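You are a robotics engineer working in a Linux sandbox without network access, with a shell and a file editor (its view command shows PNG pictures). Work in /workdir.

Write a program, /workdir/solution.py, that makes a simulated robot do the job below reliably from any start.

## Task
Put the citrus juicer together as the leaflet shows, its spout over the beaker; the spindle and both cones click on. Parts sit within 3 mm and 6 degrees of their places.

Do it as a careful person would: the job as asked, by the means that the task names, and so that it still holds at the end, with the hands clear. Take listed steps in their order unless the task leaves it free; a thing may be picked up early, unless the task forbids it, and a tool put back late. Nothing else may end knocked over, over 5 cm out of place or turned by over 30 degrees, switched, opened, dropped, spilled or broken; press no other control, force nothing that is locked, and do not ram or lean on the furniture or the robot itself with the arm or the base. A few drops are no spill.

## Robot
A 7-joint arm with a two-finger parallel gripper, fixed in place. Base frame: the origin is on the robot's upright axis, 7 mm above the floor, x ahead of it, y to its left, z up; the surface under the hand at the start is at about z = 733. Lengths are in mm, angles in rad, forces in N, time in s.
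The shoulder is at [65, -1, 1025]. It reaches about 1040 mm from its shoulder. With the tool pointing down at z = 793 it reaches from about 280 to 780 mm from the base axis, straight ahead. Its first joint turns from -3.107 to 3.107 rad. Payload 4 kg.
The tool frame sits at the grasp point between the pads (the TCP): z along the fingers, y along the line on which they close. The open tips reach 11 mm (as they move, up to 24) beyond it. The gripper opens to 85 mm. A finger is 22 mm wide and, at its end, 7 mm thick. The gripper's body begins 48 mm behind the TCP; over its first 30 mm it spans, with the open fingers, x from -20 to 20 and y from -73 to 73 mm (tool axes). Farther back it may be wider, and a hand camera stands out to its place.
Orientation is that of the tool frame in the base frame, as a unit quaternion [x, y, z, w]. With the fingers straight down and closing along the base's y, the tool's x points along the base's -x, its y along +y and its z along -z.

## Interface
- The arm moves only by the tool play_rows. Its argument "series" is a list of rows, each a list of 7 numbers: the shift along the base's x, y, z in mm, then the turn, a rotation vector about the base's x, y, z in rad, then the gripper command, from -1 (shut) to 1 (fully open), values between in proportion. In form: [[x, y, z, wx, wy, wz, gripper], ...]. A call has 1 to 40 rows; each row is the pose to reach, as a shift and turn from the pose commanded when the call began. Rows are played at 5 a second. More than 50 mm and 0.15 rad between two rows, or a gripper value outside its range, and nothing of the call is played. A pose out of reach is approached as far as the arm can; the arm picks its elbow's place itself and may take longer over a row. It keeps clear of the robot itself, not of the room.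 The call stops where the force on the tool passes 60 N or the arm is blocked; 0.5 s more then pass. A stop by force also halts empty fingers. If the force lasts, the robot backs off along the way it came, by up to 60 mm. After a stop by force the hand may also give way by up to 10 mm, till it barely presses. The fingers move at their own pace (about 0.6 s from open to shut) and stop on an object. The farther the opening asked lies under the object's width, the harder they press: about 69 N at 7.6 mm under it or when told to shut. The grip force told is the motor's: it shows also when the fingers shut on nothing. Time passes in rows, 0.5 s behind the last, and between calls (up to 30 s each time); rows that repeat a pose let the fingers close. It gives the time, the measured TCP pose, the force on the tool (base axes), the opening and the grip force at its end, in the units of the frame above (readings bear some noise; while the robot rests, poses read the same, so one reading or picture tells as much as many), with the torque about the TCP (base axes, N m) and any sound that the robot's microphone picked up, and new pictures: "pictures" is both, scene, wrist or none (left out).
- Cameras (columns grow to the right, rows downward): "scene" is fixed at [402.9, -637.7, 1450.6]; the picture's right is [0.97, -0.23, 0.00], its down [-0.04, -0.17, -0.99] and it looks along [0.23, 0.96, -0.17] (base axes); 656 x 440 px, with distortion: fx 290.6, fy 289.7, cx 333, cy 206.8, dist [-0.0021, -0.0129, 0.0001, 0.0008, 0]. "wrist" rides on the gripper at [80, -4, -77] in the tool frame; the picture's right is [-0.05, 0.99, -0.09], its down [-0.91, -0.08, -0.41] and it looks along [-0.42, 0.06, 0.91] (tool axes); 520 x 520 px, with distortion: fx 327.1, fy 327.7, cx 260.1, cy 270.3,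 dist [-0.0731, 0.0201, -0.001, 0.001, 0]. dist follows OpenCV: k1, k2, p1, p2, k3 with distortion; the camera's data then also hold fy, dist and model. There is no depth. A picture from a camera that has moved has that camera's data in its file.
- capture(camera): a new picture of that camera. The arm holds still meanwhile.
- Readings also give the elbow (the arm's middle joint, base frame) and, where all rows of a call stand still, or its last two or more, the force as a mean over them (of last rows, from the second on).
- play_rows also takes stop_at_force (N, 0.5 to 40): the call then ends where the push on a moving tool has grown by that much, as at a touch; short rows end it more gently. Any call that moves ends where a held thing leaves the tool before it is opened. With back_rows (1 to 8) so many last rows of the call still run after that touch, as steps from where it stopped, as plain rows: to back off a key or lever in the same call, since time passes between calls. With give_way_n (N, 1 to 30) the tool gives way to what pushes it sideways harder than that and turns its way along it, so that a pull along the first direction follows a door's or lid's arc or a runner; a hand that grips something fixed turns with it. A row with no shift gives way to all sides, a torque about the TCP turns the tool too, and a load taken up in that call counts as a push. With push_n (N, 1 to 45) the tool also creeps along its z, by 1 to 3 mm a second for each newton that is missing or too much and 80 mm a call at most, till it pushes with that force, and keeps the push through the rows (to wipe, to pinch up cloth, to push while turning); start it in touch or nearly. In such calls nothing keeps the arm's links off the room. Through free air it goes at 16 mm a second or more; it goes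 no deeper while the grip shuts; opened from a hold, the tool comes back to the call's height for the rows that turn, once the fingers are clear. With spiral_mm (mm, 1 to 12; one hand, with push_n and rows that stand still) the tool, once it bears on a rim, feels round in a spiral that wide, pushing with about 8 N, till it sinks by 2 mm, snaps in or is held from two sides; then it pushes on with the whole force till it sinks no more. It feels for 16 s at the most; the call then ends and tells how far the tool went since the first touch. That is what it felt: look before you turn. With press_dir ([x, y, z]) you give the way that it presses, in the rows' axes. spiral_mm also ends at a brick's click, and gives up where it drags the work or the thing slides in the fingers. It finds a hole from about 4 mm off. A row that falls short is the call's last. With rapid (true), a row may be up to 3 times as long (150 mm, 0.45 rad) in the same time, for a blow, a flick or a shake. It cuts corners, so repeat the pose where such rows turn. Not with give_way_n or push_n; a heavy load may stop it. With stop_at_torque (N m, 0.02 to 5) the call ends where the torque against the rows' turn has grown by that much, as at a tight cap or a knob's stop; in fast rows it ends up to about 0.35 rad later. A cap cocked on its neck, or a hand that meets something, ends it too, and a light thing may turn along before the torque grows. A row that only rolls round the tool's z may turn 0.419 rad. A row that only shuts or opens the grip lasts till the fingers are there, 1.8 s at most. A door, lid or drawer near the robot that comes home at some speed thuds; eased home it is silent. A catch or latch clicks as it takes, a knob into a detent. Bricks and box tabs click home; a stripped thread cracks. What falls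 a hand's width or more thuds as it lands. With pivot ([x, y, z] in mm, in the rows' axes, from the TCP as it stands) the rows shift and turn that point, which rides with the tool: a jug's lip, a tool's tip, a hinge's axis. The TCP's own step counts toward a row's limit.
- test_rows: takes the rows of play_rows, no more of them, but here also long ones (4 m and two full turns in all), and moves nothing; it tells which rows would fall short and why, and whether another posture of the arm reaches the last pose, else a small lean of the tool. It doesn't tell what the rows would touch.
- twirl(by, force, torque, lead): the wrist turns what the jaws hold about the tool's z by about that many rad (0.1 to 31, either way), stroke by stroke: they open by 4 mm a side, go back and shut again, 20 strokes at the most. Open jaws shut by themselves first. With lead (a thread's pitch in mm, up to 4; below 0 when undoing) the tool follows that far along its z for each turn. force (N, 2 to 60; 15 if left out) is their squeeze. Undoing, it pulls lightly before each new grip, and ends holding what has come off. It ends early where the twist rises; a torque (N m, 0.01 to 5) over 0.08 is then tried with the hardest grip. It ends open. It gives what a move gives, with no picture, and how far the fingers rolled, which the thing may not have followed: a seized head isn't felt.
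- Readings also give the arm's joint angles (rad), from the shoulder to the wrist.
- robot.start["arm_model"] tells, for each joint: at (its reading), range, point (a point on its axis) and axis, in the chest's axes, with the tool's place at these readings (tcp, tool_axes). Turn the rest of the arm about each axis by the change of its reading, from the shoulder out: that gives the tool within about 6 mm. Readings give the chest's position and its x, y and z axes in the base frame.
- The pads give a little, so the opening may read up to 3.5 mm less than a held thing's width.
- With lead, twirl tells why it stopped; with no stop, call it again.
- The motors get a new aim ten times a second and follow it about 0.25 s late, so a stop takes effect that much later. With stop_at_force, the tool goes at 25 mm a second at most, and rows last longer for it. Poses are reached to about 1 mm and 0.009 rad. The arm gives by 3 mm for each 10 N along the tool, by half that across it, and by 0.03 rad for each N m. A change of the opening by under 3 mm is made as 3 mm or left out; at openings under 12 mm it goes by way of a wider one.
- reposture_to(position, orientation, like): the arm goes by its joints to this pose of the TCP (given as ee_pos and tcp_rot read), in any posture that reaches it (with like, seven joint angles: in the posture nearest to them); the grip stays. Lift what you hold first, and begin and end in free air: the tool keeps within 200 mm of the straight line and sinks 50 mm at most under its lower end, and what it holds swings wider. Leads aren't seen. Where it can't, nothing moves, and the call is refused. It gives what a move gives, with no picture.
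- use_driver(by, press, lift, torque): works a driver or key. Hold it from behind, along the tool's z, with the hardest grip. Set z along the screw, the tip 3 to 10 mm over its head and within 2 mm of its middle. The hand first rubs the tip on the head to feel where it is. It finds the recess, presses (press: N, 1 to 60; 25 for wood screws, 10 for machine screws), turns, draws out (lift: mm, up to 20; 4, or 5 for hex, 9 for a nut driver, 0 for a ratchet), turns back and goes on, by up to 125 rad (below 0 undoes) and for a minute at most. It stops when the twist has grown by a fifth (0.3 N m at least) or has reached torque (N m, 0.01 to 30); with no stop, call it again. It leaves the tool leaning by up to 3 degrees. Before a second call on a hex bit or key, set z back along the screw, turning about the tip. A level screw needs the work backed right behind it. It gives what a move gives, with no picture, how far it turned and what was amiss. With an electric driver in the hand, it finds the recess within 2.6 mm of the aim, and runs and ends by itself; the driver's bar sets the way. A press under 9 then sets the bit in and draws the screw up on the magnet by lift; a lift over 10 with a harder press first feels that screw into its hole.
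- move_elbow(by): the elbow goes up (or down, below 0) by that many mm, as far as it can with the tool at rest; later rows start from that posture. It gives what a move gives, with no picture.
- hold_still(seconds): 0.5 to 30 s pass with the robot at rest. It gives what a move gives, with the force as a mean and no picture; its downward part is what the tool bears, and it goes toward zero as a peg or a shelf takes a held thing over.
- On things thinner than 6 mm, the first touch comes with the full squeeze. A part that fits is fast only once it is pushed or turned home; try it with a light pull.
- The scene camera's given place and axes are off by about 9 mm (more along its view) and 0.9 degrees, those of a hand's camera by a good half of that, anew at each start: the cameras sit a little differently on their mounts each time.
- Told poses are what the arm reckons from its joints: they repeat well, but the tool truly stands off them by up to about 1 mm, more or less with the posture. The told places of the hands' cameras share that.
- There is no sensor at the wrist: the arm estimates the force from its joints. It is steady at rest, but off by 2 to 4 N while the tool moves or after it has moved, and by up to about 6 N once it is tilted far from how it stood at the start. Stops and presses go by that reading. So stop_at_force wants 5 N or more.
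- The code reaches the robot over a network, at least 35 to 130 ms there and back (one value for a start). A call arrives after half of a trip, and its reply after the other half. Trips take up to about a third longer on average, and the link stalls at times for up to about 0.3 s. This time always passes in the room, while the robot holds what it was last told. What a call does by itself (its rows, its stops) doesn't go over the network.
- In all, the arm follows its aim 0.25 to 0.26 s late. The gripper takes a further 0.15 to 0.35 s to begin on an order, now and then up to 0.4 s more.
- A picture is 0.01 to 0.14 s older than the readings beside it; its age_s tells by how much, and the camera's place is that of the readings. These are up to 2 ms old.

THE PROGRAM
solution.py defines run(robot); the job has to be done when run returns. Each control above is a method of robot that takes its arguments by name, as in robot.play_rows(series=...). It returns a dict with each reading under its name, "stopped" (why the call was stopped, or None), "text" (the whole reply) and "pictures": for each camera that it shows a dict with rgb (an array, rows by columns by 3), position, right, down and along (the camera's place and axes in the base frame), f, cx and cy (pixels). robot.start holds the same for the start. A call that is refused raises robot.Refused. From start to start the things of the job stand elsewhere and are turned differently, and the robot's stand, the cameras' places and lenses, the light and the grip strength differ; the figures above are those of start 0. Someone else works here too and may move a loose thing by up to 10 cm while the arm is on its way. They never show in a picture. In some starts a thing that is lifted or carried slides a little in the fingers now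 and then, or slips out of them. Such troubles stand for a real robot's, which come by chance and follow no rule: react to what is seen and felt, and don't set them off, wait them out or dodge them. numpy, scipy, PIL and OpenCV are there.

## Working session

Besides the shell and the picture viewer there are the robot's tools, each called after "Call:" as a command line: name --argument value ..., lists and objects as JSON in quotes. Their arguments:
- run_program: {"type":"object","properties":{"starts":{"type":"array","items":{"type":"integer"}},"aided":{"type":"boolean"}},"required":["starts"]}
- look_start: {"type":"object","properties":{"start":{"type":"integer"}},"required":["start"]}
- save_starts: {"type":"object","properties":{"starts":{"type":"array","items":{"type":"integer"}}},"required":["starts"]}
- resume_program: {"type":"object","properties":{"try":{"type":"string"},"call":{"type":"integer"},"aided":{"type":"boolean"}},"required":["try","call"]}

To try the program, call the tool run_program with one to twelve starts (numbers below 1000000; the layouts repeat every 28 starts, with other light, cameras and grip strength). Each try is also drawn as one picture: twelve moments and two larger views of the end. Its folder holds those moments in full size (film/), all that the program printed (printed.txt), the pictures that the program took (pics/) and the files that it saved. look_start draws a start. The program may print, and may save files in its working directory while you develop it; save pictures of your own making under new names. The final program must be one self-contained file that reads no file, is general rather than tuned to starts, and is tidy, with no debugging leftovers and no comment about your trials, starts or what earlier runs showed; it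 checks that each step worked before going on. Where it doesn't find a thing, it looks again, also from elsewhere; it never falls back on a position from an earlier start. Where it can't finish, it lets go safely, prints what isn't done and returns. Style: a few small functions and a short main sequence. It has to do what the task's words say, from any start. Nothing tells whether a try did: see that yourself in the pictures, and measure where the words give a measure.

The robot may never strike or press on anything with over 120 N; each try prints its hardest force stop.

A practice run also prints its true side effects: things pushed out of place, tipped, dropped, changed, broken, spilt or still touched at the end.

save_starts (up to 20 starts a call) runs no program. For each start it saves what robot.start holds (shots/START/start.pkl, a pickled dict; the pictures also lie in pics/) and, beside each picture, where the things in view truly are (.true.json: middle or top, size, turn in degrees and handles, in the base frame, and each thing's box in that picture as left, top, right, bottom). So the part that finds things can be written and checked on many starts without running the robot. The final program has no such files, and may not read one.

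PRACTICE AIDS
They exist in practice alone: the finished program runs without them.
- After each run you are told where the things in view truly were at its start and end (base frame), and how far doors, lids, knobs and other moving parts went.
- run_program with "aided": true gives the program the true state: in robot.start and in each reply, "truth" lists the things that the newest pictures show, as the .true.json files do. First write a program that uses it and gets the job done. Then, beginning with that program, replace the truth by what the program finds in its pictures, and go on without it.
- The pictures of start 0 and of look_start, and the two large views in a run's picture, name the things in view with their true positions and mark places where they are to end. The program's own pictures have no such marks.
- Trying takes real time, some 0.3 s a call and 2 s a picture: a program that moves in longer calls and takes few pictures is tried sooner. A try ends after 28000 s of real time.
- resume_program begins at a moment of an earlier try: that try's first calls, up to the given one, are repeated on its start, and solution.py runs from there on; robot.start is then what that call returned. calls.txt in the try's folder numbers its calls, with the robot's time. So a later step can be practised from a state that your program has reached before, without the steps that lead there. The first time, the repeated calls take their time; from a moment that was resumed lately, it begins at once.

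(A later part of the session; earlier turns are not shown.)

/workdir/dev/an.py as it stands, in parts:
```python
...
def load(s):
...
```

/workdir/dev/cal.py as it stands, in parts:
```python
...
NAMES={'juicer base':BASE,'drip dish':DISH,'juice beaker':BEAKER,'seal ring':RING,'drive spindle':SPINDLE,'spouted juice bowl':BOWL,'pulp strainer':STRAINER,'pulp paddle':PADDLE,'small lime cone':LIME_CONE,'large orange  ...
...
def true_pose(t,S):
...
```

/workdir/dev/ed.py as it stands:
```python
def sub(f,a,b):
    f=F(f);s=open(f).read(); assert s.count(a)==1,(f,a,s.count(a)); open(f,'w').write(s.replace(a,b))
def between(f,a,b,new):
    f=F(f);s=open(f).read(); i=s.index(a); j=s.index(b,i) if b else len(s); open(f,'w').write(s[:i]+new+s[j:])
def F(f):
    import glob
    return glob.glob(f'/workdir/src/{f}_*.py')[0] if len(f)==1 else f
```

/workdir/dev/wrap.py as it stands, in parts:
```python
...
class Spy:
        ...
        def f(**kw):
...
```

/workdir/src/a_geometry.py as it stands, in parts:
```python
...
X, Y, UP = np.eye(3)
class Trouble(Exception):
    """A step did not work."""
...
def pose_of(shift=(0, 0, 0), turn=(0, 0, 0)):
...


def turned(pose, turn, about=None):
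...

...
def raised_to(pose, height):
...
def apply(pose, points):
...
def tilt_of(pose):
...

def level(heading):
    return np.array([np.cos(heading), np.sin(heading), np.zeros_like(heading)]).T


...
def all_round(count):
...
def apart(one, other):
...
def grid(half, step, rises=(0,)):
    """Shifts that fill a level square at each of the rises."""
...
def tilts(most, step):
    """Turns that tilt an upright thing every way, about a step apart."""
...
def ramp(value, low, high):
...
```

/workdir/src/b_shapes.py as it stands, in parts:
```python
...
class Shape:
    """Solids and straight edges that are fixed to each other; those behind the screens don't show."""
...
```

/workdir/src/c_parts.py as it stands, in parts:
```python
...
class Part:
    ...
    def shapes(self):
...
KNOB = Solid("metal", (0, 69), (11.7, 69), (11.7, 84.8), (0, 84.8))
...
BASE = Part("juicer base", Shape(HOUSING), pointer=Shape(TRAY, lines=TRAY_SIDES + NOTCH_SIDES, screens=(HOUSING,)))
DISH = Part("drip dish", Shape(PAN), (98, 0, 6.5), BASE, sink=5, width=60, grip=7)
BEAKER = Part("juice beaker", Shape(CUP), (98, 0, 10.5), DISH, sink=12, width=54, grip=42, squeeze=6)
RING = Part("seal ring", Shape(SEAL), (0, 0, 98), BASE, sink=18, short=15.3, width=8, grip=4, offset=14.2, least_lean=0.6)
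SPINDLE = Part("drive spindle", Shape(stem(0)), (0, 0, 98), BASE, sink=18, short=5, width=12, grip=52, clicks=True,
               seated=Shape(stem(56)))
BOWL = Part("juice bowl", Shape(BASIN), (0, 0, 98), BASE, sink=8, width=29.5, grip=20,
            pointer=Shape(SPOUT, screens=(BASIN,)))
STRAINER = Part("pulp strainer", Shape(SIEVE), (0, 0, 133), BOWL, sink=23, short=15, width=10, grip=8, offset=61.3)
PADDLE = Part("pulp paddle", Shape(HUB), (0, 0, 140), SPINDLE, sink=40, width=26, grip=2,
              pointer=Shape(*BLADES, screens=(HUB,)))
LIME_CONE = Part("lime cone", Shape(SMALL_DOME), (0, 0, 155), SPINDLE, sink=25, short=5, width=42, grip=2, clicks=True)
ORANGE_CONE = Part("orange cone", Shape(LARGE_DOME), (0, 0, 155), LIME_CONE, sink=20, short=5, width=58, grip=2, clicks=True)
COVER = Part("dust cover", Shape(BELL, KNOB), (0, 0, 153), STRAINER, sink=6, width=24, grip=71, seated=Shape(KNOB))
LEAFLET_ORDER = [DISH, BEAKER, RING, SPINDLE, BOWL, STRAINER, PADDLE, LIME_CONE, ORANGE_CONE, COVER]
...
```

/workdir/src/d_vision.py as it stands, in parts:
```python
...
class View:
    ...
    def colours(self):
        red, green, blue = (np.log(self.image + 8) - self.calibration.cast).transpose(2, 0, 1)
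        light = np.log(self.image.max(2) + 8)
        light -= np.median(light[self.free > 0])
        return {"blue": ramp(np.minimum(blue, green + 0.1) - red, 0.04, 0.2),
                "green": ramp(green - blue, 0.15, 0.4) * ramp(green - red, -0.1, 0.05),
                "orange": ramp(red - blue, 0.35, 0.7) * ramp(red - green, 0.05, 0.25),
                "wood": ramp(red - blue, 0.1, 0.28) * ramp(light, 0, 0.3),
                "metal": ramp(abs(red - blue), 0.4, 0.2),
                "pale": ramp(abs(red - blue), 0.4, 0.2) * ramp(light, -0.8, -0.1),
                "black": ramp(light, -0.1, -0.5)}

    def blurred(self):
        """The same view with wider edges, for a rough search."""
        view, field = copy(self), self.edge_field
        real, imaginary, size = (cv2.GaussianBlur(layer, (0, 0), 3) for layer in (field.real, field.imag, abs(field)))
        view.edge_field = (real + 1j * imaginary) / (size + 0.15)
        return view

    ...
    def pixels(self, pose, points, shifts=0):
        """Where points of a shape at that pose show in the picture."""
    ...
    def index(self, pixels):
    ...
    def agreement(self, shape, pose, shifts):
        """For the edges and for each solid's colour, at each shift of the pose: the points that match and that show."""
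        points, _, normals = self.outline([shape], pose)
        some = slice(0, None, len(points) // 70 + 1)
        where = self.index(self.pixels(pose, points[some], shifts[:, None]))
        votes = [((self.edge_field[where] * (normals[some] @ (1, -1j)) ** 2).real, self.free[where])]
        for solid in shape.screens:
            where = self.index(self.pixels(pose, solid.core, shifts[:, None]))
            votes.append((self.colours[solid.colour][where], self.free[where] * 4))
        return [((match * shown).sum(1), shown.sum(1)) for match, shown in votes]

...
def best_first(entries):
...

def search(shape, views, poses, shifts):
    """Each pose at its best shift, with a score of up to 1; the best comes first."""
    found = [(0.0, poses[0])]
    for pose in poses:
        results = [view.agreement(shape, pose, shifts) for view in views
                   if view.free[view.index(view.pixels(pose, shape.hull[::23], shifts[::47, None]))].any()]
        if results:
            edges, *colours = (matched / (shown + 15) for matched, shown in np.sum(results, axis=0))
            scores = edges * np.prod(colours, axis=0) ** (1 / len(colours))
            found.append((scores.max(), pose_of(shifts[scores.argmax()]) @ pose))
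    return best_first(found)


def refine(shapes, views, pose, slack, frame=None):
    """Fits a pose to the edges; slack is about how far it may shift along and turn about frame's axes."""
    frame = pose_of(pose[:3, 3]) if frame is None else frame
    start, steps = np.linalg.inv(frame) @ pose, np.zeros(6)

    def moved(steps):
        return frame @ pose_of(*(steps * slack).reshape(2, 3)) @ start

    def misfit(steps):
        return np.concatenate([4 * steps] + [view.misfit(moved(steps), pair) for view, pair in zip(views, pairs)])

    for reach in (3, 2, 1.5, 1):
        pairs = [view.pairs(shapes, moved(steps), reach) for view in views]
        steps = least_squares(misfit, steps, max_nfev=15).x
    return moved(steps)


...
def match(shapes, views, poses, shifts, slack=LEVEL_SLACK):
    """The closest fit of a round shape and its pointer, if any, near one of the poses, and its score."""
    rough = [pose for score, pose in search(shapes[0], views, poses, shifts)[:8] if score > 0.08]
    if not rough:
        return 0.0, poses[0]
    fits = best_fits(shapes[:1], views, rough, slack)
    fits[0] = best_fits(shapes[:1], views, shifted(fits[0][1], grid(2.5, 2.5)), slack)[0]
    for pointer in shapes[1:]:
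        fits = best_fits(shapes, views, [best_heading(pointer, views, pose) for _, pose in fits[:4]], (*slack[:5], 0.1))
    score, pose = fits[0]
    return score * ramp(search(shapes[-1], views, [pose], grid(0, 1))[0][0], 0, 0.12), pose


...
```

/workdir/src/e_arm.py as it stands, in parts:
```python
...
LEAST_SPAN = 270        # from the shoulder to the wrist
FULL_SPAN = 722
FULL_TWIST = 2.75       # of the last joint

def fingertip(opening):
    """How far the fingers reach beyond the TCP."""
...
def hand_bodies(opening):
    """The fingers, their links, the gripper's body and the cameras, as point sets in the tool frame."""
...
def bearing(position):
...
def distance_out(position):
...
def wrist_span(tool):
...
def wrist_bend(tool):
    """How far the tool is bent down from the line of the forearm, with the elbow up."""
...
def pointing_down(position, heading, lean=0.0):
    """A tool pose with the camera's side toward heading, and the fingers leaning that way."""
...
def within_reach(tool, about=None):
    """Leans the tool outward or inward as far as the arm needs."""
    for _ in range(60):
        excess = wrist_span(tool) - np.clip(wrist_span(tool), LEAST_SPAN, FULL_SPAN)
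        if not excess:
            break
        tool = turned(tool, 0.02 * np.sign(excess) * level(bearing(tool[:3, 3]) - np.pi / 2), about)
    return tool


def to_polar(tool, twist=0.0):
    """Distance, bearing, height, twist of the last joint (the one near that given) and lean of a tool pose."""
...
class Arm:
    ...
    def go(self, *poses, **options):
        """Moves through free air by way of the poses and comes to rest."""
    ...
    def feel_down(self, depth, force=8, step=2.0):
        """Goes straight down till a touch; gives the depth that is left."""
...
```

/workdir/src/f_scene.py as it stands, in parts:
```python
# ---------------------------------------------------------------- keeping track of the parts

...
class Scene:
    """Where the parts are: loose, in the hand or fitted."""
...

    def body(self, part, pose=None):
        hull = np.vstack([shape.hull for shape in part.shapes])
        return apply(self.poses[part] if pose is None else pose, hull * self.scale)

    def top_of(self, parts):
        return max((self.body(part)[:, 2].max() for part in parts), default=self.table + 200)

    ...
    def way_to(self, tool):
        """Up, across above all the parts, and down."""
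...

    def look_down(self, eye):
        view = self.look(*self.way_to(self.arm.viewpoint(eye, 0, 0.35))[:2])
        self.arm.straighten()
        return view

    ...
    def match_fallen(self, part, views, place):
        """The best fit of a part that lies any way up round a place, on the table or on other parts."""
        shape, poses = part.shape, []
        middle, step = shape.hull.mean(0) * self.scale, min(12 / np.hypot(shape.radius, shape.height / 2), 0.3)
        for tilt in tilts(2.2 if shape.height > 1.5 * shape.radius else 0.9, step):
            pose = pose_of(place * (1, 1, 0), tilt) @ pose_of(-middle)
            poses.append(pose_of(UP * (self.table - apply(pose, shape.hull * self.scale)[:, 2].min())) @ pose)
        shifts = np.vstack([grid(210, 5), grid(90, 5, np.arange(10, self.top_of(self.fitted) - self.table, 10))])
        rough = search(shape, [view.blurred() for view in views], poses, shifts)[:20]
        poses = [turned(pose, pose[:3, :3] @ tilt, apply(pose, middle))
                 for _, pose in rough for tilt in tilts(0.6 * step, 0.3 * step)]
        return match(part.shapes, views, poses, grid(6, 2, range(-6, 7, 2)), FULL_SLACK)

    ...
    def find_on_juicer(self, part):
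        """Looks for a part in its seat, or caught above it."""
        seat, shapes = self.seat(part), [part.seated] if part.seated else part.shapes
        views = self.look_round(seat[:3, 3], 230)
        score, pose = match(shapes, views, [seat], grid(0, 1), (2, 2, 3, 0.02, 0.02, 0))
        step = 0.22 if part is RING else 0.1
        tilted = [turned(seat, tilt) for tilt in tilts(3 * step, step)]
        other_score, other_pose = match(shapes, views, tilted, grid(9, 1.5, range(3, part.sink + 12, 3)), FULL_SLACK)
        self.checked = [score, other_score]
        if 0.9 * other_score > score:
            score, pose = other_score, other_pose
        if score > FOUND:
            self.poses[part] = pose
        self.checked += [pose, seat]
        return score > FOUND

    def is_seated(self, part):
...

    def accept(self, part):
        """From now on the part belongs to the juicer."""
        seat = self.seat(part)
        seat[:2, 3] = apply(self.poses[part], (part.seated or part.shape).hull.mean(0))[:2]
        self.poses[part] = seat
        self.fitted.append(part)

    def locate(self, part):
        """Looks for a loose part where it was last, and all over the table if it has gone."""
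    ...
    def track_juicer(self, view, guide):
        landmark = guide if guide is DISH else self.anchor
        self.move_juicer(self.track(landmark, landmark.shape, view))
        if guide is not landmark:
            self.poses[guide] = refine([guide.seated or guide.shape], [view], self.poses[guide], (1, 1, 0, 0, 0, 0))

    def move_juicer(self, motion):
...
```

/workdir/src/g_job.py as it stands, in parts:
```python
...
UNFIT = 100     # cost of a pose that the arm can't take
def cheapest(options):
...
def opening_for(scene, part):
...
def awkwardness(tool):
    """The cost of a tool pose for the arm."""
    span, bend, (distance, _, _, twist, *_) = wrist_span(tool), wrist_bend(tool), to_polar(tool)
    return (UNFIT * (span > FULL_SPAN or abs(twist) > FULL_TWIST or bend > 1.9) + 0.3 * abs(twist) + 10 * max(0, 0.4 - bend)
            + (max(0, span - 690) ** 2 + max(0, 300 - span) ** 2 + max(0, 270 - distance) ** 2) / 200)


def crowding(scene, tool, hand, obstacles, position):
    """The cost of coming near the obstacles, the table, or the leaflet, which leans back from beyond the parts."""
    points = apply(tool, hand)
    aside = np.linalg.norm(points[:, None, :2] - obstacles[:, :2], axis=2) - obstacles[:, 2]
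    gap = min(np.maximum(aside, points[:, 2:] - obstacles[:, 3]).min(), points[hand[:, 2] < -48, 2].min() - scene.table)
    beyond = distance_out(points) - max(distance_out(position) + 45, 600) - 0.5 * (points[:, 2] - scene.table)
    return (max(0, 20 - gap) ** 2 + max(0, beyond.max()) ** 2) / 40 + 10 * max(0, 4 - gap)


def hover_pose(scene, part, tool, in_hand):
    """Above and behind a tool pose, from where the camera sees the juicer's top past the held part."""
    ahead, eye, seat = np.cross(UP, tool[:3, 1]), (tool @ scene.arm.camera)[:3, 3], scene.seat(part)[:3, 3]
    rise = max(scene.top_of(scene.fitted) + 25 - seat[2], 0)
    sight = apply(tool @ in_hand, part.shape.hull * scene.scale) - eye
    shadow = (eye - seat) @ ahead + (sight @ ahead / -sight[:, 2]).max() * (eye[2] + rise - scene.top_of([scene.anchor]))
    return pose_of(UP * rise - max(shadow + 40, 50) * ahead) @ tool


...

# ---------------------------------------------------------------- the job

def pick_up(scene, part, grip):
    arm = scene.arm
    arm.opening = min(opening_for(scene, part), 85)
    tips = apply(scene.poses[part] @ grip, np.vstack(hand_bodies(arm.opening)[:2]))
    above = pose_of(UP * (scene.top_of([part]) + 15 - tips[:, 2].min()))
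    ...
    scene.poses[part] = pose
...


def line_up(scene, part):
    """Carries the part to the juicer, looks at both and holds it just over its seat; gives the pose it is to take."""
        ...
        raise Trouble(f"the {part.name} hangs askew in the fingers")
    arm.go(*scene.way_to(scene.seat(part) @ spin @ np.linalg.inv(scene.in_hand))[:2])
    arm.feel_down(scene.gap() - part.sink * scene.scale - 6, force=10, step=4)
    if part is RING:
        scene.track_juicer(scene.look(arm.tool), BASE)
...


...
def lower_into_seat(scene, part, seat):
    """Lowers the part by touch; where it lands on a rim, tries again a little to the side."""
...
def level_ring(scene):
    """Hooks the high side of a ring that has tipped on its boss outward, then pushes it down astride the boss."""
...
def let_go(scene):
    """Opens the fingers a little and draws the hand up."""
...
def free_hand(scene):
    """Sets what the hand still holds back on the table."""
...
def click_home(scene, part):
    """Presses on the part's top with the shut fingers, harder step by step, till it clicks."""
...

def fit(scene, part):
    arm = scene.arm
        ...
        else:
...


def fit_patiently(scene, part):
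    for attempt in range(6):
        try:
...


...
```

```bash
cd /workdir/dev; cp -r ../src src_030; cat > t_e.py <<'E'
from ed import *
between('d','        return {"blue"','    def blurred','''        shares = {"blue": ramp(np.minimum(blue, green + 0.1) - red, 0.04, 0.2),
                  "green": ramp(green - blue, 0.15, 0.4) * ramp(green - red, -0.1, 0.05),
                  "orange": ramp(red - blue, 0.35, 0.7) * ramp(red - green, 0.05, 0.25),
                  "wood": ramp(red - blue, 0.1, 0.28) * ramp(light, 0, 0.3),
                  "metal": ramp(abs(red - blue), 0.4, 0.2),
                  "pale": ramp(abs(red - blue), 0.4, 0.2) * ramp(light, -0.8, -0.1),
                  "black": ramp(light, -0.1, -0.5)}
        return {name: np.uint8(share * 255) for name, share in shares.items()}

''')
sub('d','self.colours[solid.colour][where],','self.colours[solid.colour][where] / 255,')
between('d','def search(','def refine(','''def likeness(shape, views, pose, shifts):
    """A score of up to 1 for each shift of the pose."""
    results = [view.agreement(shape, pose, shifts) for view in views
               if view.free[view.index(view.pixels(pose, shape.hull[::23], shifts[::47, None]))].any()]
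    if not results:
        return np.zeros(len(shifts))
    edges, *colours = (matched / (shown + 15) for matched, shown in np.sum(results, axis=0))
    return edges * np.prod(colours, axis=0) ** (1 / len(colours))


def search(shape, views, poses, shifts):
    """Each pose at its best shift, with its score; the best comes first."""
    found, batches = [], np.array_split(shifts, len(shifts) // 3000 + 1)
    for pose in poses:
        scores = np.concatenate([likeness(shape, views, pose, batch) for batch in batches])
        found.append((scores.max(), pose_of(shifts[scores.argmax()]) @ pose))
    return best_first(found)


''')
sub('d','ramp(search(shapes[-1], views, [pose], grid(0, 1))[0][0], 0, 0.12)','ramp(likeness(shapes[-1], views, pose, grid(0, 1))[0], 0, 0.12)')
sub('c','sink=6, width=24, grip=71, seated=Shape(KNOB))','sink=6, short=4, width=24, grip=71,\n             seated=Shape(KNOB))')
sub('e','''        excess = wrist_span(tool) - np.clip(wrist_span(tool), LEAST_SPAN, FULL_SPAN)
''','''        span = wrist_span(tool)
        excess = span - np.clip(span, LEAST_SPAN, FULL_SPAN) or max(wrist_bend(tool) - FULL_BEND, 0)
''')
sub('e','FULL_TWIST = 2.75 ','FULL_BEND = 1.95        # of the wrist\nFULL_TWIST = 2.75 ')
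sub('g','bend > 1.9)','bend > FULL_BEND)')
sub('f','''        seat[:2, 3] = apply(self.poses[part], (part.seated or part.shape).hull.mean(0))[:2]
''','''        seat[:2, 3] = self.middle(part)[:2]
''')
sub('f','''    def top_of(self''','''    def middle(self, part):
        """Of what shows of the part in the juicer."""
        return apply(self.poses[part], (part.seated or part.shape).hull.mean(0) * self.scale)

    def top_of(self''')
sub('f','''        self.checked = [score, other_score]
''','''        self.checked = [score, other_score]
        if part is COVER:
            self.touch_up(ORANGE_CONE, views)
''')
sub('f','''            self.poses[guide] = refine([guide.seated or guide.shape], [view], self.poses[guide], (1, 1, 0, 0, 0, 0))
''','''            self.touch_up(guide, [view])

    def touch_up(self, part, views):
        self.poses[part] = refine([part.seated or part.shape], views, self.poses[part], (1, 1, 0, 0, 0, 0))
''')
between('g','def hover_pose','# ------------------------------------------------------------'+'---- the job','''def rise_over(scene, place):
    """How high over a place a part is carried."""
    return scene.top_of(scene.fitted) + 25 - place[2, 3]


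def hover_pose(scene, part, tool, in_hand):
    """Above and behind a tool pose, from where the camera sees the juicer's top past the held part."""
    ahead, eye, seat = np.cross(UP, tool[:3, 1]), (tool @ scene.arm.camera)[:3, 3], scene.seat(part)
    sight = apply(tool @ in_hand, part.shape.hull * scene.scale) - eye
    height = eye[2] + rise_over(scene, seat) - scene.top_of([scene.anchor])
    shadow = (eye - seat[:3, 3]) @ ahead + (sight @ ahead / -sight[:, 2]).max() * height
    return pose_of(UP * rise_over(scene, seat) - max(shadow + 40, 50) * ahead) @ tool


def best_placing(scene, part, in_hand, place):
    """The cheapest tool pose that brings a part which is held like this to a place, and its cost."""
    hand = np.vstack(hand_bodies(opening_for(scene, part)))
    obstacles = scene.obstacles([other for other in scene.poses if other is not part])
    obstacles = obstacles[np.linalg.norm(obstacles[:, :2] - place[:2, 3], axis=1) > 60]
    tool, above, options = scene.seat(part) @ np.linalg.inv(in_hand), pose_of(UP * rise_over(scene, place)), []
    hover = np.linalg.inv(tool) @ hover_pose(scene, part, tool, in_hand)
    for spin in [0.0] if part is BOWL else all_round(36):
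        tool = place @ pose_of(turn=UP * spin) @ np.linalg.inv(in_hand)
        cost = max(awkwardness(tool), awkwardness(above @ tool)) + 0.05 * awkwardness(tool @ hover)
        cost += crowding(scene, tool, hand, obstacles, place[:3, 3])
        options.append((cost + 20 * (part is PADDLE and abs(np.sin(spin)) > 0.01), tool))
    return cheapest(options)


def grip_on(scene, part, pose, spin, lean, side):
    """The tool pose of a grip on a part at that pose, with the fingertips clear of what it rests on."""
    height = part.grip * scene.scale + 11 * (abs(np.sin(lean)) + np.cos(lean))
    tip = fingertip(part.width * scene.scale)
    tool = pose @ pointing_down(UP * height, spin, lean) @ pose_of((0, side * part.offset * scene.scale, 11 - tip))
    hang = 11 * abs(tool[2, 0]) - tip * tool[2, 2]
    return raised_to(tool, scene.body(part, pose)[:, 2].min() + hang + 1.5)


def best_grip(scene, part, pose, place):
    """The grip that suits a part both at its pose and at the place it goes to, in the part's frame, and its cost."""
    hand = np.vstack(hand_bodies(opening_for(scene, part)))
    obstacles = scene.obstacles([other for other in scene.poses if other is not part], scene.body(part, pose).mean(0))
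    spins = [spin for spin in all_round(36) if part is not PADDLE or abs(np.sin(spin)) < 0.55]

    def cost_of(tool):
        return (max(awkwardness(tool), awkwardness(pose_of(UP * 45) @ tool)) + 1000 * tool[2, 1] ** 2
                + crowding(scene, tool, hand, obstacles, pose[:3, 3]))

    options = []
    for lean in np.arange(part.least_lean, 1.31 if tilt_of(pose) > 1 else 0.81, 0.1):
        for side in (1, -1) if part.offset else (0,):
            picks = [(cost_of(tool), tool) for tool in (grip_on(scene, part, pose, spin, lean, side) for spin in spins)]
            for cost, tool in picks if part.pointer else [cheapest(picks)]:
                cost += best_placing(scene, part, np.linalg.inv(tool) @ pose, place)[0]
                options.append((cost + max(6 * lean, -12 * lean), np.linalg.inv(pose) @ tool))
    return cheapest(options)


def best_stopover(scene, part):
    """The part's pose turned on the spot, so that it can be brought there and from there to its seat, and the cost."""
    pose, options = scene.poses[part], []
    obstacles = scene.obstacles([other for other in scene.poses if other is not part])
    for angle in all_round(6)[1:]:
        place = turned(pose, UP * angle, scene.middle(part))
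        cost = best_grip(scene, part, pose, place)[0] + best_grip(scene, part, place, scene.seat(part))[0]
        options.append((cost + 10 * max(0, 8 - clearance(scene.body(part, place), obstacles)), place))
    return cheapest(options)


''')
between('g','def crowding','    beyond =','''def clearance(points, obstacles):
    aside = np.linalg.norm(points[:, None, :2] - obstacles[:, :2], axis=2) - obstacles[:, 2]
    return np.maximum(aside, points[:, 2:] - obstacles[:, 3]).min()


def crowding(scene, tool, hand, obstacles, position):
    """The cost of coming near the obstacles, the table, or the leaflet, which leans back from beyond the parts."""
    points = apply(tool, hand)
    gap = min(clearance(points, obstacles), points[hand[:, 2] < -48, 2].min() - scene.table)
''')
E
python t_e.py; cat > plan.py <<'E'
from cal import *
TT=pickle.load(open('T.pkl','rb'))
class R: start=pickle.load(open('../shots/0/start.pkl','rb'))
for s in map(int,sys.argv[1:]):
    T=TT[s];S=T['juicer base']['size'][1]/195;sc=Scene(Arm(R));sc.calibration.scale=S;sc.calibration.table=T['juicer base']['foot_top_z'][0]
    if any(n not in T for n in NAMES): continue
    sc.poses={p:true_pose(T[n],S) for n,p in NAMES.items()};t0=time.time();o=[]
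    for p in LEAFLET_ORDER:
        c,g=best_grip(sc,p,sc.poses[p],sc.seat(p))
        o.append(f'{c:3.0f} {np.arcsin(g[2,0]):4.1f}'+(f' >{best_stopover(sc,p)[0]:.0f}' if c>60 and p.pointer else ''))
        sc.poses[p]=sc.seat(p);sc.fitted.append(p)
    print(f'{s:2}',round(distance_out(sc.poses[BASE][:3,3])),' |'.join(o),round(time.time()-t0),flush=True)
E
(python plan.py $(seq 0 15) > p1.txt 2>&1 & python plan.py $(seq 16 31) > p2.txt 2>&1; wait); cat p1.txt p2.txt
```

```text
 0 665   8  0.3 |  1  0.0 |  4  0.6 |  1  0.1 |  1  0.1 |  0  0.0 |  1  0.1 |  1  0.1 |  2  0.3 |  3  0.5 7
 1 670 106  0.8 |  9  0.3 |  4  0.6 |  1  0.1 |  1  0.1 |  0  0.0 |  1  0.1 |  2  0.3 |  1  0.1 |  4  0.7 7
 2 555   3  0.2 |  1  0.0 |  4  0.6 |  0  0.0 |  1  0.0 |  0  0.0 |  0  0.0 |  1  0.0 |  0  0.0 |  0  0.0 7
 3 577  10  0.3 |  0  0.0 |  4  0.6 |  0  0.0 |  1  0.2 |  0  0.0 |  1  0.0 |  0  0.0 |  0  0.0 |  0  0.0 7
 4 433   4  0.4 |  2  0.2 |  4  0.6 |  0  0.0 |  0  0.0 |  0  0.0 |  0  0.0 |  0  0.0 |  0  0.0 |  3  0.4 6
 5 550  13 -0.3 |  4  0.2 |  4  0.6 |  0  0.0 |  1  0.0 |  0  0.0 |  1  0.0 |  0  0.0 |  0  0.0 |  4  0.7 7
 6 508   7 -0.3 |  0  0.0 |  4  0.6 |  0  0.0 |  0  0.0 |  0  0.0 |  1  0.0 |  1  0.0 |  0  0.0 |  1  0.2 7
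 7 669   3  0.3 |  0  0.0 |  4  0.6 |  1  0.1 |  2  0.2 |  0  0.0 |  1  0.1 |  1  0.1 |  1  0.1 |  1  0.2 7
 8 470   8  0.5 |  0  0.0 |  4  0.6 |  0  0.0 |  0  0.0 |  1  0.0 |  1  0.0 |  0  0.0 |  1  0.1 |  1  0.2 7
 9 678   3  0.3 |  0  0.0 |  4  0.6 |  1  0.1 |  2  0.2 |  0  0.0 |  2  0.2 |  1  0.1 |  1  0.2 |  2  0.3 8
10 537   5  0.3 |  0  0.0 |  4  0.6 |  0  0.0 | 15  0.6 |  2  0.2 |  1  0.0 |  0  0.0 |  0  0.0 |  0  0.0 8
11 682   3  0.4 |  0  0.0 |  4  0.6 |  1  0.1 |  4  0.4 |  0  0.0 |  2  0.2 |  1  0.1 |  1  0.1 |  4  0.6 8
12 615  15  0.7 |  0  0.0 |  4  0.6 |  0  0.0 |  3  0.5 |  0  0.0 |  1  0.0 | 22  0.7 |  0  0.0 |  1  0.1 8
13 617   3  0.3 |  1  0.0 |  4  0.6 |  0  0.0 |  0  0.0 |  0  0.0 |  0  0.0 |  0  0.0 |  0  0.0 |  1  0.1 8
14 633   5  0.4 |  0  0.0 |  5  0.6 |  0  0.0 |  1  0.0 |  0  0.0 |154  0.1 >204 |  8  0.7 |  0  0.0 |  2  0.3 40
15 601   8  0.4 |  0  0.0 |  4  0.6 |  0  0.0 |  2  0.3 |  0  0.0 |  0  0.0 |  1  0.1 |  0  0.0 |  1  0.1 8
16 562   4  0.3 |  0  0.0 |  4  0.6 |  0  0.0 |  7 -0.3 |  0  0.0 |  1  0.0 |  0  0.0 | 12  0.2 |  0  0.0 7
17 516  11 -0.2 |  0  0.0 |  4  0.6 |  0  0.0 |  0  0.0 |  0  0.0 |  1  0.0 |  1  0.1 |  0  0.0 |  3  0.5 7
18 552  65 -0.1 |  1  0.0 |  4  0.6 |  1  0.1 |  3  0.4 |  0  0.0 |  0  0.0 |  1  0.0 |  0  0.0 |  0  0.0 7
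19 661   2  0.3 |  0  0.0 |  4  0.6 |  1  0.1 |  1  0.1 |  2  0.3 |  3  0.1 |  6  0.5 |  1  0.1 |  1  0.2 7
20 550   4 -0.2 |  1  0.0 |  4  0.6 |  0  0.0 |  0  0.0 |  0  0.0 |  2  0.3 |  0  0.0 |  0  0.0 |  4  0.6 6
21 619   2  0.3 |  1  0.0 |  4  0.6 |  0  0.0 |  5  0.7 |  0  0.0 |  0  0.0 |  0  0.0 |  1  0.1 |  1  0.1 7
22 668   2  0.3 |  1  0.0 |  4  0.6 |  1  0.1 |  2  0.1 |  1  0.1 |  1  0.1 |  6  0.6 |  1  0.2 |  4  0.6 7
23 582  24 -0.1 |  1  0.2 |  8  0.6 |  0  0.0 |  0  0.0 |  0  0.0 |  0  0.0 |  1  0.2 |  1  0.1 |  2  0.4 7
24 653   3  0.3 |  0  0.0 |  4  0.6 |  0  0.0 |  1  0.1 |  0  0.0 |  1  0.0 |  0  0.0 |  1  0.1 |  3  0.5 7
25 633   3  0.3 |  0  0.0 |  4  0.6 |  2  0.4 |  1  0.1 |  0  0.0 |  1  0.0 |  0  0.0 |  0  0.0 |  1  0.1 7
26 622   3  0.3 |  1  0.0 |  7  0.6 |  0  0.0 |  1  0.0 |  0  0.0 |  0  0.0 |  0  0.0 |  0  0.0 |  3  0.5 8
27 596   4  0.4 |  2  0.0 |  4  0.6 |  0  0.0 |  0  0.0 |  0  0.0 |  0  0.0 |  1  0.0 |  0  0.0 |  2  0.3 8
28 665   8  0.3 |  1  0.0 |  4  0.6 |  1  0.1 |  1  0.1 |  0  0.0 |  1  0.1 |  1  0.1 |  2  0.3 |  3  0.5 8
29 669 106  0.8 |  9  0.3 |  4  0.6 |  1  0.1 |  1  0.1 |  0  0.0 |  1  0.1 |  2  0.3 |  1  0.1 |  4  0.7 8
30 555   3  0.2 |  1  0.0 |  4  0.6 |  0  0.0 |  1  0.0 |  0  0.0 |  0  0.0 |  1  0.0 |  0  0.0 |  0  0.0 7
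31 577  10  0.3 |  0  0.0 |  4  0.6 |  0  0.0 |  1  0.2 |  0  0.0 |  1  0.0 |  0  0.0 |  0  0.0 |  0  0.0 7
```

```bash
cd /workdir/dev; cat > t_e.py <<'E'
from cal import *
TT=pickle.load(open('T.pkl','rb'))
class R: start=pickle.load(open('../shots/0/start.pkl','rb'))
for s,P in ((1,DISH),(18,DISH),(14,PADDLE),(23,DISH),(12,LIME_CONE)):
    T=TT[s];S=T['juicer base']['size'][1]/195;sc=Scene(Arm(R));sc.calibration.scale=S;sc.calibration.table=T['juicer base']['foot_top_z'][0]
    sc.poses={p:true_pose(T[n],S) for n,p in NAMES.items()}
    for p in LEAFLET_ORDER:
        if p is P:
            c,g=best_grip(sc,p,sc.poses[p],sc.seat(p));a=sc.poses[p]@g;cb,b=best_placing(sc,p,np.linalg.inv(g),sc.seat(p))
            hand=np.vstack(hand_bodies(opening_for(sc,p)));ob=sc.obstacles([o for o in sc.poses if o is not p]);up=pose_of(UP*rise_over(sc,sc.seat(p)))@b
            print(s,p.name,round(c),round(cb),{o.name:round(apart(sc.poses[o],sc.poses[p])) for o in sc.poses if apart(sc.poses[o],sc.poses[p])<140},'seat',{o.name:round(apart(sc.poses[o],sc.seat(p))) for o in sc.poses if apart(sc.poses[o],sc.seat(p))<140})
            for n,t,pos in (('pick',a,sc.poses[p]),('seat',b,sc.seat(p)),('up',up,sc.seat(p))):
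                print('  ',n,f(to_polar(t),2),'span',round(wrist_span(t)),'bend',round(wrist_bend(t),2),'awk',round(awkwardness(t)),'crowd',round(crowding(sc,t,hand,ob,pos[:3,3])),'clear',round(clearance(apply(t,hand),ob)))
            break
        sc.poses[p]=sc.seat(p);sc.fitted.append(p)
E
sed -i 's/^from cal/from an/' t_e.py; python t_e.py; ls ../runs | grep -E 'start(1|29|57|85|113|141|169|14|42|70|98|126|154|182|18|46|74|102|130|158)$' | tr '\n' ' '
```

```text
1 drip dish 106 101 {'drip dish': 0, 'drive spindle': 113, 'pulp paddle': 122, 'orange cone': 112} seat {'juicer base': 105}
   pick [619.66 0.52 757.67 1.19 0.79 0.11 -0.00] span 578 bend 0.68 awk 0 crowd 0 clear 22
   seat [735.87 0.88 764.63 1.28 0.66 0.45 -0.00] span 707 bend 1.21 awk 2 crowd 98 clear -4
   up [735.87 0.88 906.46 1.28 0.66 0.45 -0.00] span 712 bend 1.44 awk 3 crowd 0 clear 36
18 drip dish 65 64 {'drip dish': 0, 'seal ring': 101, 'lime cone': 87} seat {'juicer base': 106}
   pick [335.12 1.29 770.03 -0.05 -0.09 0.03 0.00] span 370 bend 0.5 awk 0 crowd 0 clear 27
   seat [657.70 1.24 777.07 -0.14 -0.09 0.05 0.00] span 691 bend 1.35 awk 0 crowd 60 clear -1
   up [657.70 1.24 920.01 -0.14 -0.09 0.05 0.00] span 718 bend 1.71 awk 4 crowd 0 clear 39
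14 pulp paddle 154 0 {'pulp paddle': 0, 'lime cone': 79, 'orange cone': 60} seat {'juicer base': 0, 'drip dish': 105, 'juice beaker': 105, 'seal ring': 0, 'drive spindle': 0, 'juice bowl': 0, 'pulp strainer': 0, 'lime cone': 119}
   pick [652.31 0.11 768.92 -1.74 -0.10 0.01 0.00] span 660 bend 1.14 awk 1 crowd 152 clear -9
   seat [633.12 0.33 917.97 1.38 0.10 0.01 -0.00] span 659 bend 1.33 awk 0 crowd 240 clear -17
   up [633.12 0.33 984.77 1.38 0.10 0.01 -0.00] span 683 bend 1.52 awk 0 crowd 0 clear 29
23 drip dish 24 4 {'juicer base': 114, 'drip dish': 0, 'juice beaker': 98} seat {'juicer base': 97, 'seal ring': 83, 'drive spindle': 129}
   pick [689.09 1.29 765.77 1.08 -0.07 -0.07 0.00] span 706 bend 1.36 awk 2 crowd 16 clear 3
   seat [495.06 1.14 772.23 -2.43 0.10 0.03 -0.00] span 475 bend 0.56 awk 1 crowd 5 clear 6
   up [495.06 1.14 905.68 -2.43 0.10 0.03 -0.00] span 508 bend 0.91 awk 1 crowd 0 clear 37
12 lime cone 22 0 {'juicer base': 129, 'seal ring': 129, 'drive spindle': 129, 'juice bowl': 129, 'pulp strainer': 129, 'pulp paddle': 129, 'lime cone': 0} seat {'juicer base': 0, 'drip dish': 100, 'juice beaker': 100, 'seal ring': 0, 'drive spindle': 0, 'juice bowl': 0, 'pulp strainer': 0, 'pulp paddle': 0, 'lime cone': 129}
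   pick [739.32 0.87 773.03 1.32 0.57 0.41 -0.00] span 717 bend 1.32 awk 4 crowd 14 clear 3
   seat [610.13 0.93 930.41 -0.78 0.11 -0.69 0.00] span 508 bend 0.5 awk 0 crowd 50 clear 0
   up [610.13 0.93 979.78 -0.78 0.11 -0.69 0.00] span 524 bend 0.63 awk 0 crowd 0 clear 29
002_start1 009_start102 013_start141 013_start154 027_start158 028_start169 029_start14 030_start182 
```

```bash
cd /workdir/dev; cat > t_e.py <<'E'
from ed import *
between('g','def rise_over','def grip_on','''def hover_pose(scene, part, tool, in_hand):
    """Above and behind a tool pose, from where the camera sees the juicer's top past the held part."""
    ahead, eye, seat = np.cross(UP, tool[:3, 1]), (tool @ scene.arm.camera)[:3, 3], scene.seat(part)[:3, 3]
    rise = max(scene.top_of(scene.fitted) + 25 - seat[2], 0)
    sight = apply(tool @ in_hand, part.shape.hull * scene.scale) - eye
    slant = (sight @ ahead / -sight[:, 2]).max()
    shadow = (eye - seat) @ ahead + slant * (eye[2] + rise - scene.top_of([scene.anchor]))
    return pose_of(UP * rise - max(shadow + 40, 50) * ahead) @ tool


def best_placing(scene, part, in_hand, place):
    """The cheapest tool pose that brings a part which is held like this to a place, and its cost."""
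    hand = np.vstack(hand_bodies(opening_for(scene, part)))
    obstacles = scene.obstacles([other for other in scene.poses if other is not part])
    obstacles = obstacles[np.linalg.norm(obstacles[:, :2] - place[:2, 3], axis=1) > 60]
    tool, options = scene.seat(part) @ np.linalg.inv(in_hand), []
    hover = np.linalg.inv(tool) @ hover_pose(scene, part, tool, in_hand)
    for spin in [0.0] if part is BOWL else all_round(36):
        tool = place @ pose_of(turn=UP * spin) @ np.linalg.inv(in_hand)
        cost = awkwardness(pose_of(UP * (part.sink + 30)) @ tool) + 0.05 * awkwardness(tool @ hover)
        cost += crowding(scene, tool, hand, obstacles, place[:3, 3])
        options.append((cost + 20 * (part is PADDLE and abs(np.sin(spin)) > 0.01), tool))
    return cheapest(options)


''')
sub('g','''    arm.go(*scene.way_to(scene.seat(part) @ spin @ np.linalg.inv(scene.in_hand))[:2])
    arm.feel_down(scene.gap() - part.sink * scene.scale - 6, force=10, step=4)
''','''    tool = pose_of(UP * (part.sink * scene.scale + 6)) @ scene.seat(part) @ spin @ np.linalg.inv(scene.in_hand)
    arm.go(*scene.way_to(tool)[:2])
    arm.go(tool, stop_at_force=10)
''')
between('g','def fit(scene','def fit_patiently','''def turn_if_needed(scene, part):
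    """Turns a part on the table where no grip suits both the way it lies and its seat."""
    pose = scene.poses[part]
    if part is BOWL or tilt_of(pose) > 1:
        cost = best_grip(scene, part, pose, scene.seat(part))[0]
        if cost > UNFIT / 2:
            other_cost, place = best_stopover(scene, part)
            if other_cost < cost / 2:
                pick_up(scene, part, place)
                scene.homes[part] = place
                free_hand(scene)
                scene.locate(part)


def centre_cover(scene):
    """Shifts the cover over the cones, since its play adds to that of the strainer and the bowl."""
    for _ in range(3):
        shift = (scene.middle(ORANGE_CONE) - scene.middle(COVER)) * (1, 1, 0)
        if np.linalg.norm(shift) < 1.8:
            return
        pick_up(scene, COVER, scene.seat(COVER))
        scene.arm.go(pose_of(shift) @ scene.arm.tool)
        let_go(scene)
        scene.check_seated(COVER)


def fit(scene, part):
    arm = scene.arm
    scene.locate(part)
    if not scene.is_seated(part):
        if part is RING and apart(scene.poses[part], scene.seat(part)) < 12:
            level_ring(scene)
        else:
            turn_if_needed(scene, part)
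            pick_up(scene, part, scene.seat(part))
            seat = line_up(scene, part)
            arm.clicked = False
            lower_into_seat(scene, part, seat)
            let_go(scene)
        scene.check_seated(part)
    if part.clicks and not arm.clicked:
        click_home(scene, part)
    if part is COVER:
        centre_cover(scene)
    scene.accept(part)


''')
sub('g','''def pick_up(scene, part, grip):
    arm = scene.arm
''','''def pick_up(scene, part, place):
    """Takes hold of a part in a way that suits the place it goes to."""
    arm, grip = scene.arm, best_grip(scene, part, scene.poses[part], place)[1]
''')
sub('g','for attempt in range(6)','for attempt in range(8)')
sub('f','''    def accept(self''','''    def check_seated(self, part):
        if not (self.find_on_juicer(part) and self.is_seated(part)):
            raise Trouble(f"the {part.name} is not in its seat")

    def accept(self''')
sub('f','''    def look_down(self, eye):
''','''    def look_down(self, eye):
        self.arm.opening = 85
''')
E
python t_e.py; grep -n "clicked" ../src/*.py; python plan.py 1 18 10; cat > plan2.py <<'E'
"""planner on randomly lying parts / turned bowls"""
from cal import *
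TT=pickle.load(open('T.pkl','rb'));rng=np.random.default_rng(0)
class R: start=pickle.load(open('../shots/0/start.pkl','rb'))
for s in map(int,sys.argv[1:]):
    T=TT[s];S=T['juicer base']['size'][1]/195;sc=Scene(Arm(R));sc.calibration.scale=S;sc.calibration.table=T['juicer base']['foot_top_z'][0]
    sc.poses={p:true_pose(T[n],S) for n,p in NAMES.items()};t0=time.time();o=[]
    for p in LEAFLET_ORDER:
        tilt={BEAKER:1.53,SPINDLE:1.57,LIME_CONE:1.9,ORANGE_CONE:2.05,BOWL:1e-6}.get(p)
        if tilt:
            home=sc.poses[p];q=[]
            for h in all_round(6 if p is BOWL else 3):
                P=turned(home,tilt*level(bearing(home[:3,3])+h+np.pi/2))@pose_of(turn=UP*h);P[2,3]+=sc.table-sc.body(p,P)[:,2].min();sc.poses[p]=P
                c,g=best_grip(sc,p,P,sc.seat(p));q.append(f'{c:.0f}/{np.arctan2(g[2,0],-g[2,2]):.1f}'+(f'>{best_stopover(sc,p)[0]:.0f}' if c>50 else ''))
            o.append(f'{p.name[:8]} {distance_out(home[:3,3]):.0f} '+' '.join(q))
        sc.poses[p]=sc.seat(p);sc.fitted.append(p)
    print(f'{s:2}',round(distance_out(sc.poses[BASE][:3,3])),round(time.time()-t0));[print('   ',x,flush=True) for x in o]
E
(timeout 500 python plan2.py 10 > p1.txt 2>&1 & timeout 500 python plan2.py 21 > p2.txt 2>&1; wait); cat p1.txt p2.txt
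```

```text
../src/e_arm.py:87:        self.robot, self.reply, self.opening, self.clicked = robot, robot.start, 85, False
../src/e_arm.py:106:            self.clicked |= any(line.startswith("heard") and ("snap" in line or "click" in line)
../src/g_job.py:209:    while not arm.clicked and arm.reply["ft_force"][2] < 49 and pressed < 36:
../src/g_job.py:213:    if not arm.clicked:
../src/g_job.py:253:            arm.clicked = False
../src/g_job.py:257:    if part.clicks and not arm.clicked:
 1 670 105  0.8 |  5  0.2 |  4  0.6 |  1  0.1 |  1  0.0 |  0  0.0 |  1  0.1 |  2  0.3 |  1  0.1 |  4  0.7 7
18 552  19 -0.2 |  0  0.0 |  4  0.6 |  1  0.1 |  3  0.4 |  0  0.0 |  0  0.0 |  1  0.0 |  0  0.0 |  0  0.0 6
10 537   5  0.3 |  0  0.0 |  4  0.6 |  0  0.0 | 15  0.6 |  2  0.2 |  1  0.0 |  0  0.0 |  0  0.0 |  0  0.0 6
10 537 46
    juice be 617 285/1.3>296 340/1.3>353 13/1.2
    drive sp 560 264/1.3>279 279/1.3>293 200/1.3>354
    juice bo 851 15/0.6 13/0.6 4/0.5 4/0.5 4/0.5 4/0.5
    lime con 629 394/1.3>408 15/1.3 14/1.2
    orange c 522 234/1.3>245 10/1.3 12/1.3
21 619 47
    juice be 659 309/1.3>321 279/1.3>288 10/0.9
    drive sp 624 377/1.3>385 15/1.3 53/1.3>71
    juice bo 843 5/0.7 145/-0.3>9 6/0.8 3/0.5 3/0.5 3/0.5
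    lime con 545 276/1.3>289 13/1.2 15/1.2
    orange c 706 658/1.3>667 9/1.3 9/1.3
```

```bash
cd /workdir/dev; cat > t_e.py <<'E'
from ed import *
sub('g','''    for lean in np.arange(part.least_lean, 1.31 if tilt_of(pose) > 1 else 0.81, 0.1):
''','''    for lean in np.arange(-1.3, 1.31, 0.1) if tilt_of(pose) > 1 else np.arange(part.least_lean, 0.81, 0.1):
''')
sub('g','max(6 * lean, -12 * lean)','max(6 * lean, -12 * lean) * (tilt_of(place) < 1)')
E
python t_e.py; (timeout 550 python plan2.py 10 3 > p1.txt 2>&1 & timeout 550 python plan2.py 21 8 > p2.txt 2>&1; wait); cat p1.txt p2.txt
```

```text
10 537 69
    juice be 617 248/-1.2>241 340/1.3>345 13/1.2
    drive sp 560 238/-1.3>237 162/-1.3>159 200/1.3>346
    juice bo 851 15/0.6 13/0.6 4/0.5 4/0.5 4/0.5 4/0.5
    lime con 629 294/-1.3>292 15/1.3 14/1.2
    orange c 522 173/-1.3>167 10/1.3 12/1.3
 3 577 62
    juice be 440 12/1.2 10/0.7 10/-0.5
    drive sp 653 341/-1.3>350 641/1.3>1135 14/1.1
    juice bo 748 1/0.2 2/0.2 2/0.2 4/-0.2 3/0.3 2/0.2
    lime con 592 531/-1.3>657 16/-1.2 142/1.0>189
    orange c 644 404/-1.3>398 10/1.3 10/1.3
21 619 67
    juice be 659 294/-1.2>281 267/-1.2>251 10/0.9
    drive sp 624 257/-1.3>248 15/1.3 53/1.3>64
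    juice bo 843 5/0.7 145/-0.3>9 6/0.8 3/0.5 3/0.5 3/0.5
    lime con 545 191/-1.3>188 13/1.2 15/1.2
    orange c 706 549/-1.3>543 9/1.3 9/1.3
 8 470 72
    juice be 609 244/-1.3>180 6/0.8 216/1.3>221
    drive sp 510 90/1.3>91 404/-1.3>569 6/0.8
    juice bo 427 0/-0.0 1/-0.0 1/-0.0 1/-0.0 0/-0.0 0/-0.0
    lime con 562 224/-1.3>221 13/1.2 15/1.2
    orange c 700 532/-1.3>527 167/1.3>169 11/1.3
```

```bash
cd /workdir/dev; cat > t_e.py <<'E'
from ed import *
sub('g','''    for lean in np.arange(-1.3, 1.31, 0.1) if tilt_of(pose) > 1 else np.arange(part.least_lean, 0.81, 0.1):
''','''    least, most = (-2.6, 2.6) if is_lying(place) else (part.least_lean, 1.3 if is_lying(pose) else 0.8)
    for lean in np.arange(least, most + 0.05, 0.1):
''')
sub('g','''cost + max(6 * lean, -12 * lean) * (tilt_of(place) < 1),''','cost,')
sub('g','''        cost += crowding(scene, tool, hand, obstacles, place[:3, 3])
''','''        lean = np.arctan2(tool[2, 0], -tool[2, 2])
        cost += crowding(scene, tool, hand, obstacles, place[:3, 3]) + max(6 * lean, -12 * lean) + 20 * tool[2, 1] ** 2
''')
sub('g','11 * (abs(np.sin(lean)) + np.cos(lean))','11 * (abs(np.sin(lean)) + abs(np.cos(lean)))')
sub('g','part is BOWL or tilt_of(pose) > 1','part is BOWL or is_lying(pose)')
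sub('a','def level(','''def is_lying(pose):
    return tilt_of(pose) > 1


def level(''')
E
python t_e.py; (timeout 550 python plan2.py 10 3 > p1.txt 2>&1 & timeout 550 python plan2.py 21 8 > p2.txt 2>&1; wait); cat p1.txt p2.txt
```

```text
10 537 83
    juice be 617 285/1.3>19 340/1.3>21 13/1.2
    drive sp 560 264/1.3>46 279/1.3>21 200/1.3>207
    juice bo 851 15/0.6 13/0.6 4/0.5 4/0.5 4/0.5 4/0.5
    lime con 629 394/1.3>25 15/1.3 14/1.2
    orange c 522 234/1.3>20 10/1.3 12/1.3
 3 577 67
    juice be 440 12/1.2 10/0.7 10/0.7
    drive sp 653 474/1.3>90 641/1.3>843 14/1.1
    juice bo 748 1/0.2 2/0.2 2/0.2 4/-0.2 3/0.3 2/0.2
    lime con 592 629/1.3>289 18/1.3 142/1.0>188
    orange c 644 509/1.3>20 10/1.3 10/1.3
21 619 79
    juice be 659 309/1.3>17 279/1.3>15 10/0.9
    drive sp 624 377/1.3>31 15/1.3 53/1.3>26
    juice bo 843 5/0.7 145/-0.3>9 6/0.8 3/0.5 3/0.5 3/0.5
    lime con 545 276/1.3>19 13/1.2 15/1.2
    orange c 706 658/1.3>29 9/1.3 9/1.3
 8 470 82
    juice be 609 286/1.3>14 6/0.8 216/1.3>29
    drive sp 510 90/1.3>10 497/1.3>275 6/0.8
    juice bo 427 0/-0.0 1/-0.0 1/-0.0 1/-0.0 0/-0.0 0/-0.0
    lime con 562 323/1.3>24 13/1.2 15/1.2
    orange c 700 638/1.3>123 167/1.3>14 11/1.3
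```

```bash
cd /workdir/dev; cat > t_e.py <<'E'
from ed import *
between('g','def best_stopover','# ------------------------------------------------------------'+'---- the job','''def best_stopover(scene, part):
    """The free place on the table by way of which a part is best brought to its seat, and the cost."""
    pose, obstacles = scene.poses[part], scene.obstacles(scene.others(part))
    spots = [scene.middle(part)] + [scene.homes[other][:3, 3] for other in (DISH, BOWL, STRAINER)]
    places = [scene.on_table(part, turned(pose, UP * angle), spot) for spot in spots for angle in all_round(6)]
    options = [(best_grip(scene, part, place, scene.seat(part))[0], place) for place in places
               if clearance(scene.body(part, place), obstacles) > 8]
    return cheapest([(np.inf, pose)] + [(cost + best_grip(scene, part, pose, place)[0], place)
                                        for cost, place in options if cost < UNFIT / 3])


''')
sub('g','''    obstacles = scene.obstacles([other for other in scene.poses if other is not part])
    obstacles = obst''','''    obstacles = scene.obstacles(scene.others(part))
    obstacles = obst''')
sub('g','scene.obstacles([other for other in scene.poses if other is not part], ','scene.obstacles(scene.others(part), ')
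sub('f','''    def body(self''','''    def others(self, part):
        return [other for other in self.poses if other is not part]

    def body(self''')
sub('f','''    def top_of(self''','''    def on_table(self, part, pose, spot):
        """The pose shifted so that the part rests on the table, with its middle over the spot."""
        body = apply(pose, part.shape.hull * self.scale)
        return pose_of((*(spot - body.mean(0))[:2], self.table - body[:, 2].min())) @ pose

    def top_of(self''')
between('f','        shape, poses = part.shape, []','        shifts = np.vstack([grid(210','''        shape = part.shape
        middle, step = shape.hull.mean(0) * self.scale, min(12 / np.hypot(shape.radius, shape.height / 2), 0.3)
        poses = [self.on_table(part, pose_of(turn=tilt), place)
                 for tilt in tilts(2.2 if shape.height > 1.5 * shape.radius else 0.9, step)]
''')
E
python t_e.py; (timeout 550 python plan2.py 10 3 > p1.txt 2>&1 & timeout 550 python plan2.py 21 8 > p2.txt 2>&1; wait); cat p1.txt p2.txt
```

```text
Traceback (most recent call last):
  File "/workdir/dev/plan2.py", line 14, in <module>
    c,g=best_grip(sc,p,P,sc.seat(p));q.append(f'{c:.0f}/{np.arctan2(g[2,0],-g[2,2]):.1f}'+(f'>{best_stopover(sc,p)[0]:.0f}' if c>50 else ''))
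                                                                                               ~~~~~~~~~~~~~^^^^^^
  File "<string>", line 999, in best_stopover
KeyError: Part(name='drip dish', shape=<cal.Shape object at 0x7ff12b76ad50>, seat=(98, 0, 6.5), guide=Part(name='juicer base', shape=<cal.Shape object at 0x7ff12bafacf0>, seat=(0, 0, 0), guide=None, sink=0, short=2.2, width=0, grip=0, offset=0, squeeze=85, least_lean=-0.3, clicks=False, pointer=<cal.Shape object at 0x7ff12b76ac10>, seated=None), sink=5, short=2.2, width=60, grip=7, offset=0, squeeze=85, least_lean=-0.3, clicks=False, pointer=None, seated=None)
Traceback (most recent call last):
  File "/workdir/dev/plan2.py", line 14, in <module>
    c,g=best_grip(sc,p,P,sc.seat(p));q.append(f'{c:.0f}/{np.arctan2(g[2,0],-g[2,2]):.1f}'+(f'>{best_stopover(sc,p)[0]:.0f}' if c>50 else ''))
                                                                                               ~~~~~~~~~~~~~^^^^^^
  File "<string>", line 999, in best_stopover
KeyError: Part(name='drip dish', shape=<cal.Shape object at 0x7f11c3d86d50>, seat=(98, 0, 6.5), guide=Part(name='juicer base', shape=<cal.Shape object at 0x7f11c411acf0>, seat=(0, 0, 0), guide=None, sink=0, short=2.2, width=0, grip=0, offset=0, squeeze=85, least_lean=-0.3, clicks=False, pointer=<cal.Shape object at 0x7f11c3d86c10>, seated=None), sink=5, short=2.2, width=60, grip=7, offset=0, squeeze=85, least_lean=-0.3, clicks=False, pointer=None, seated=None)
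```

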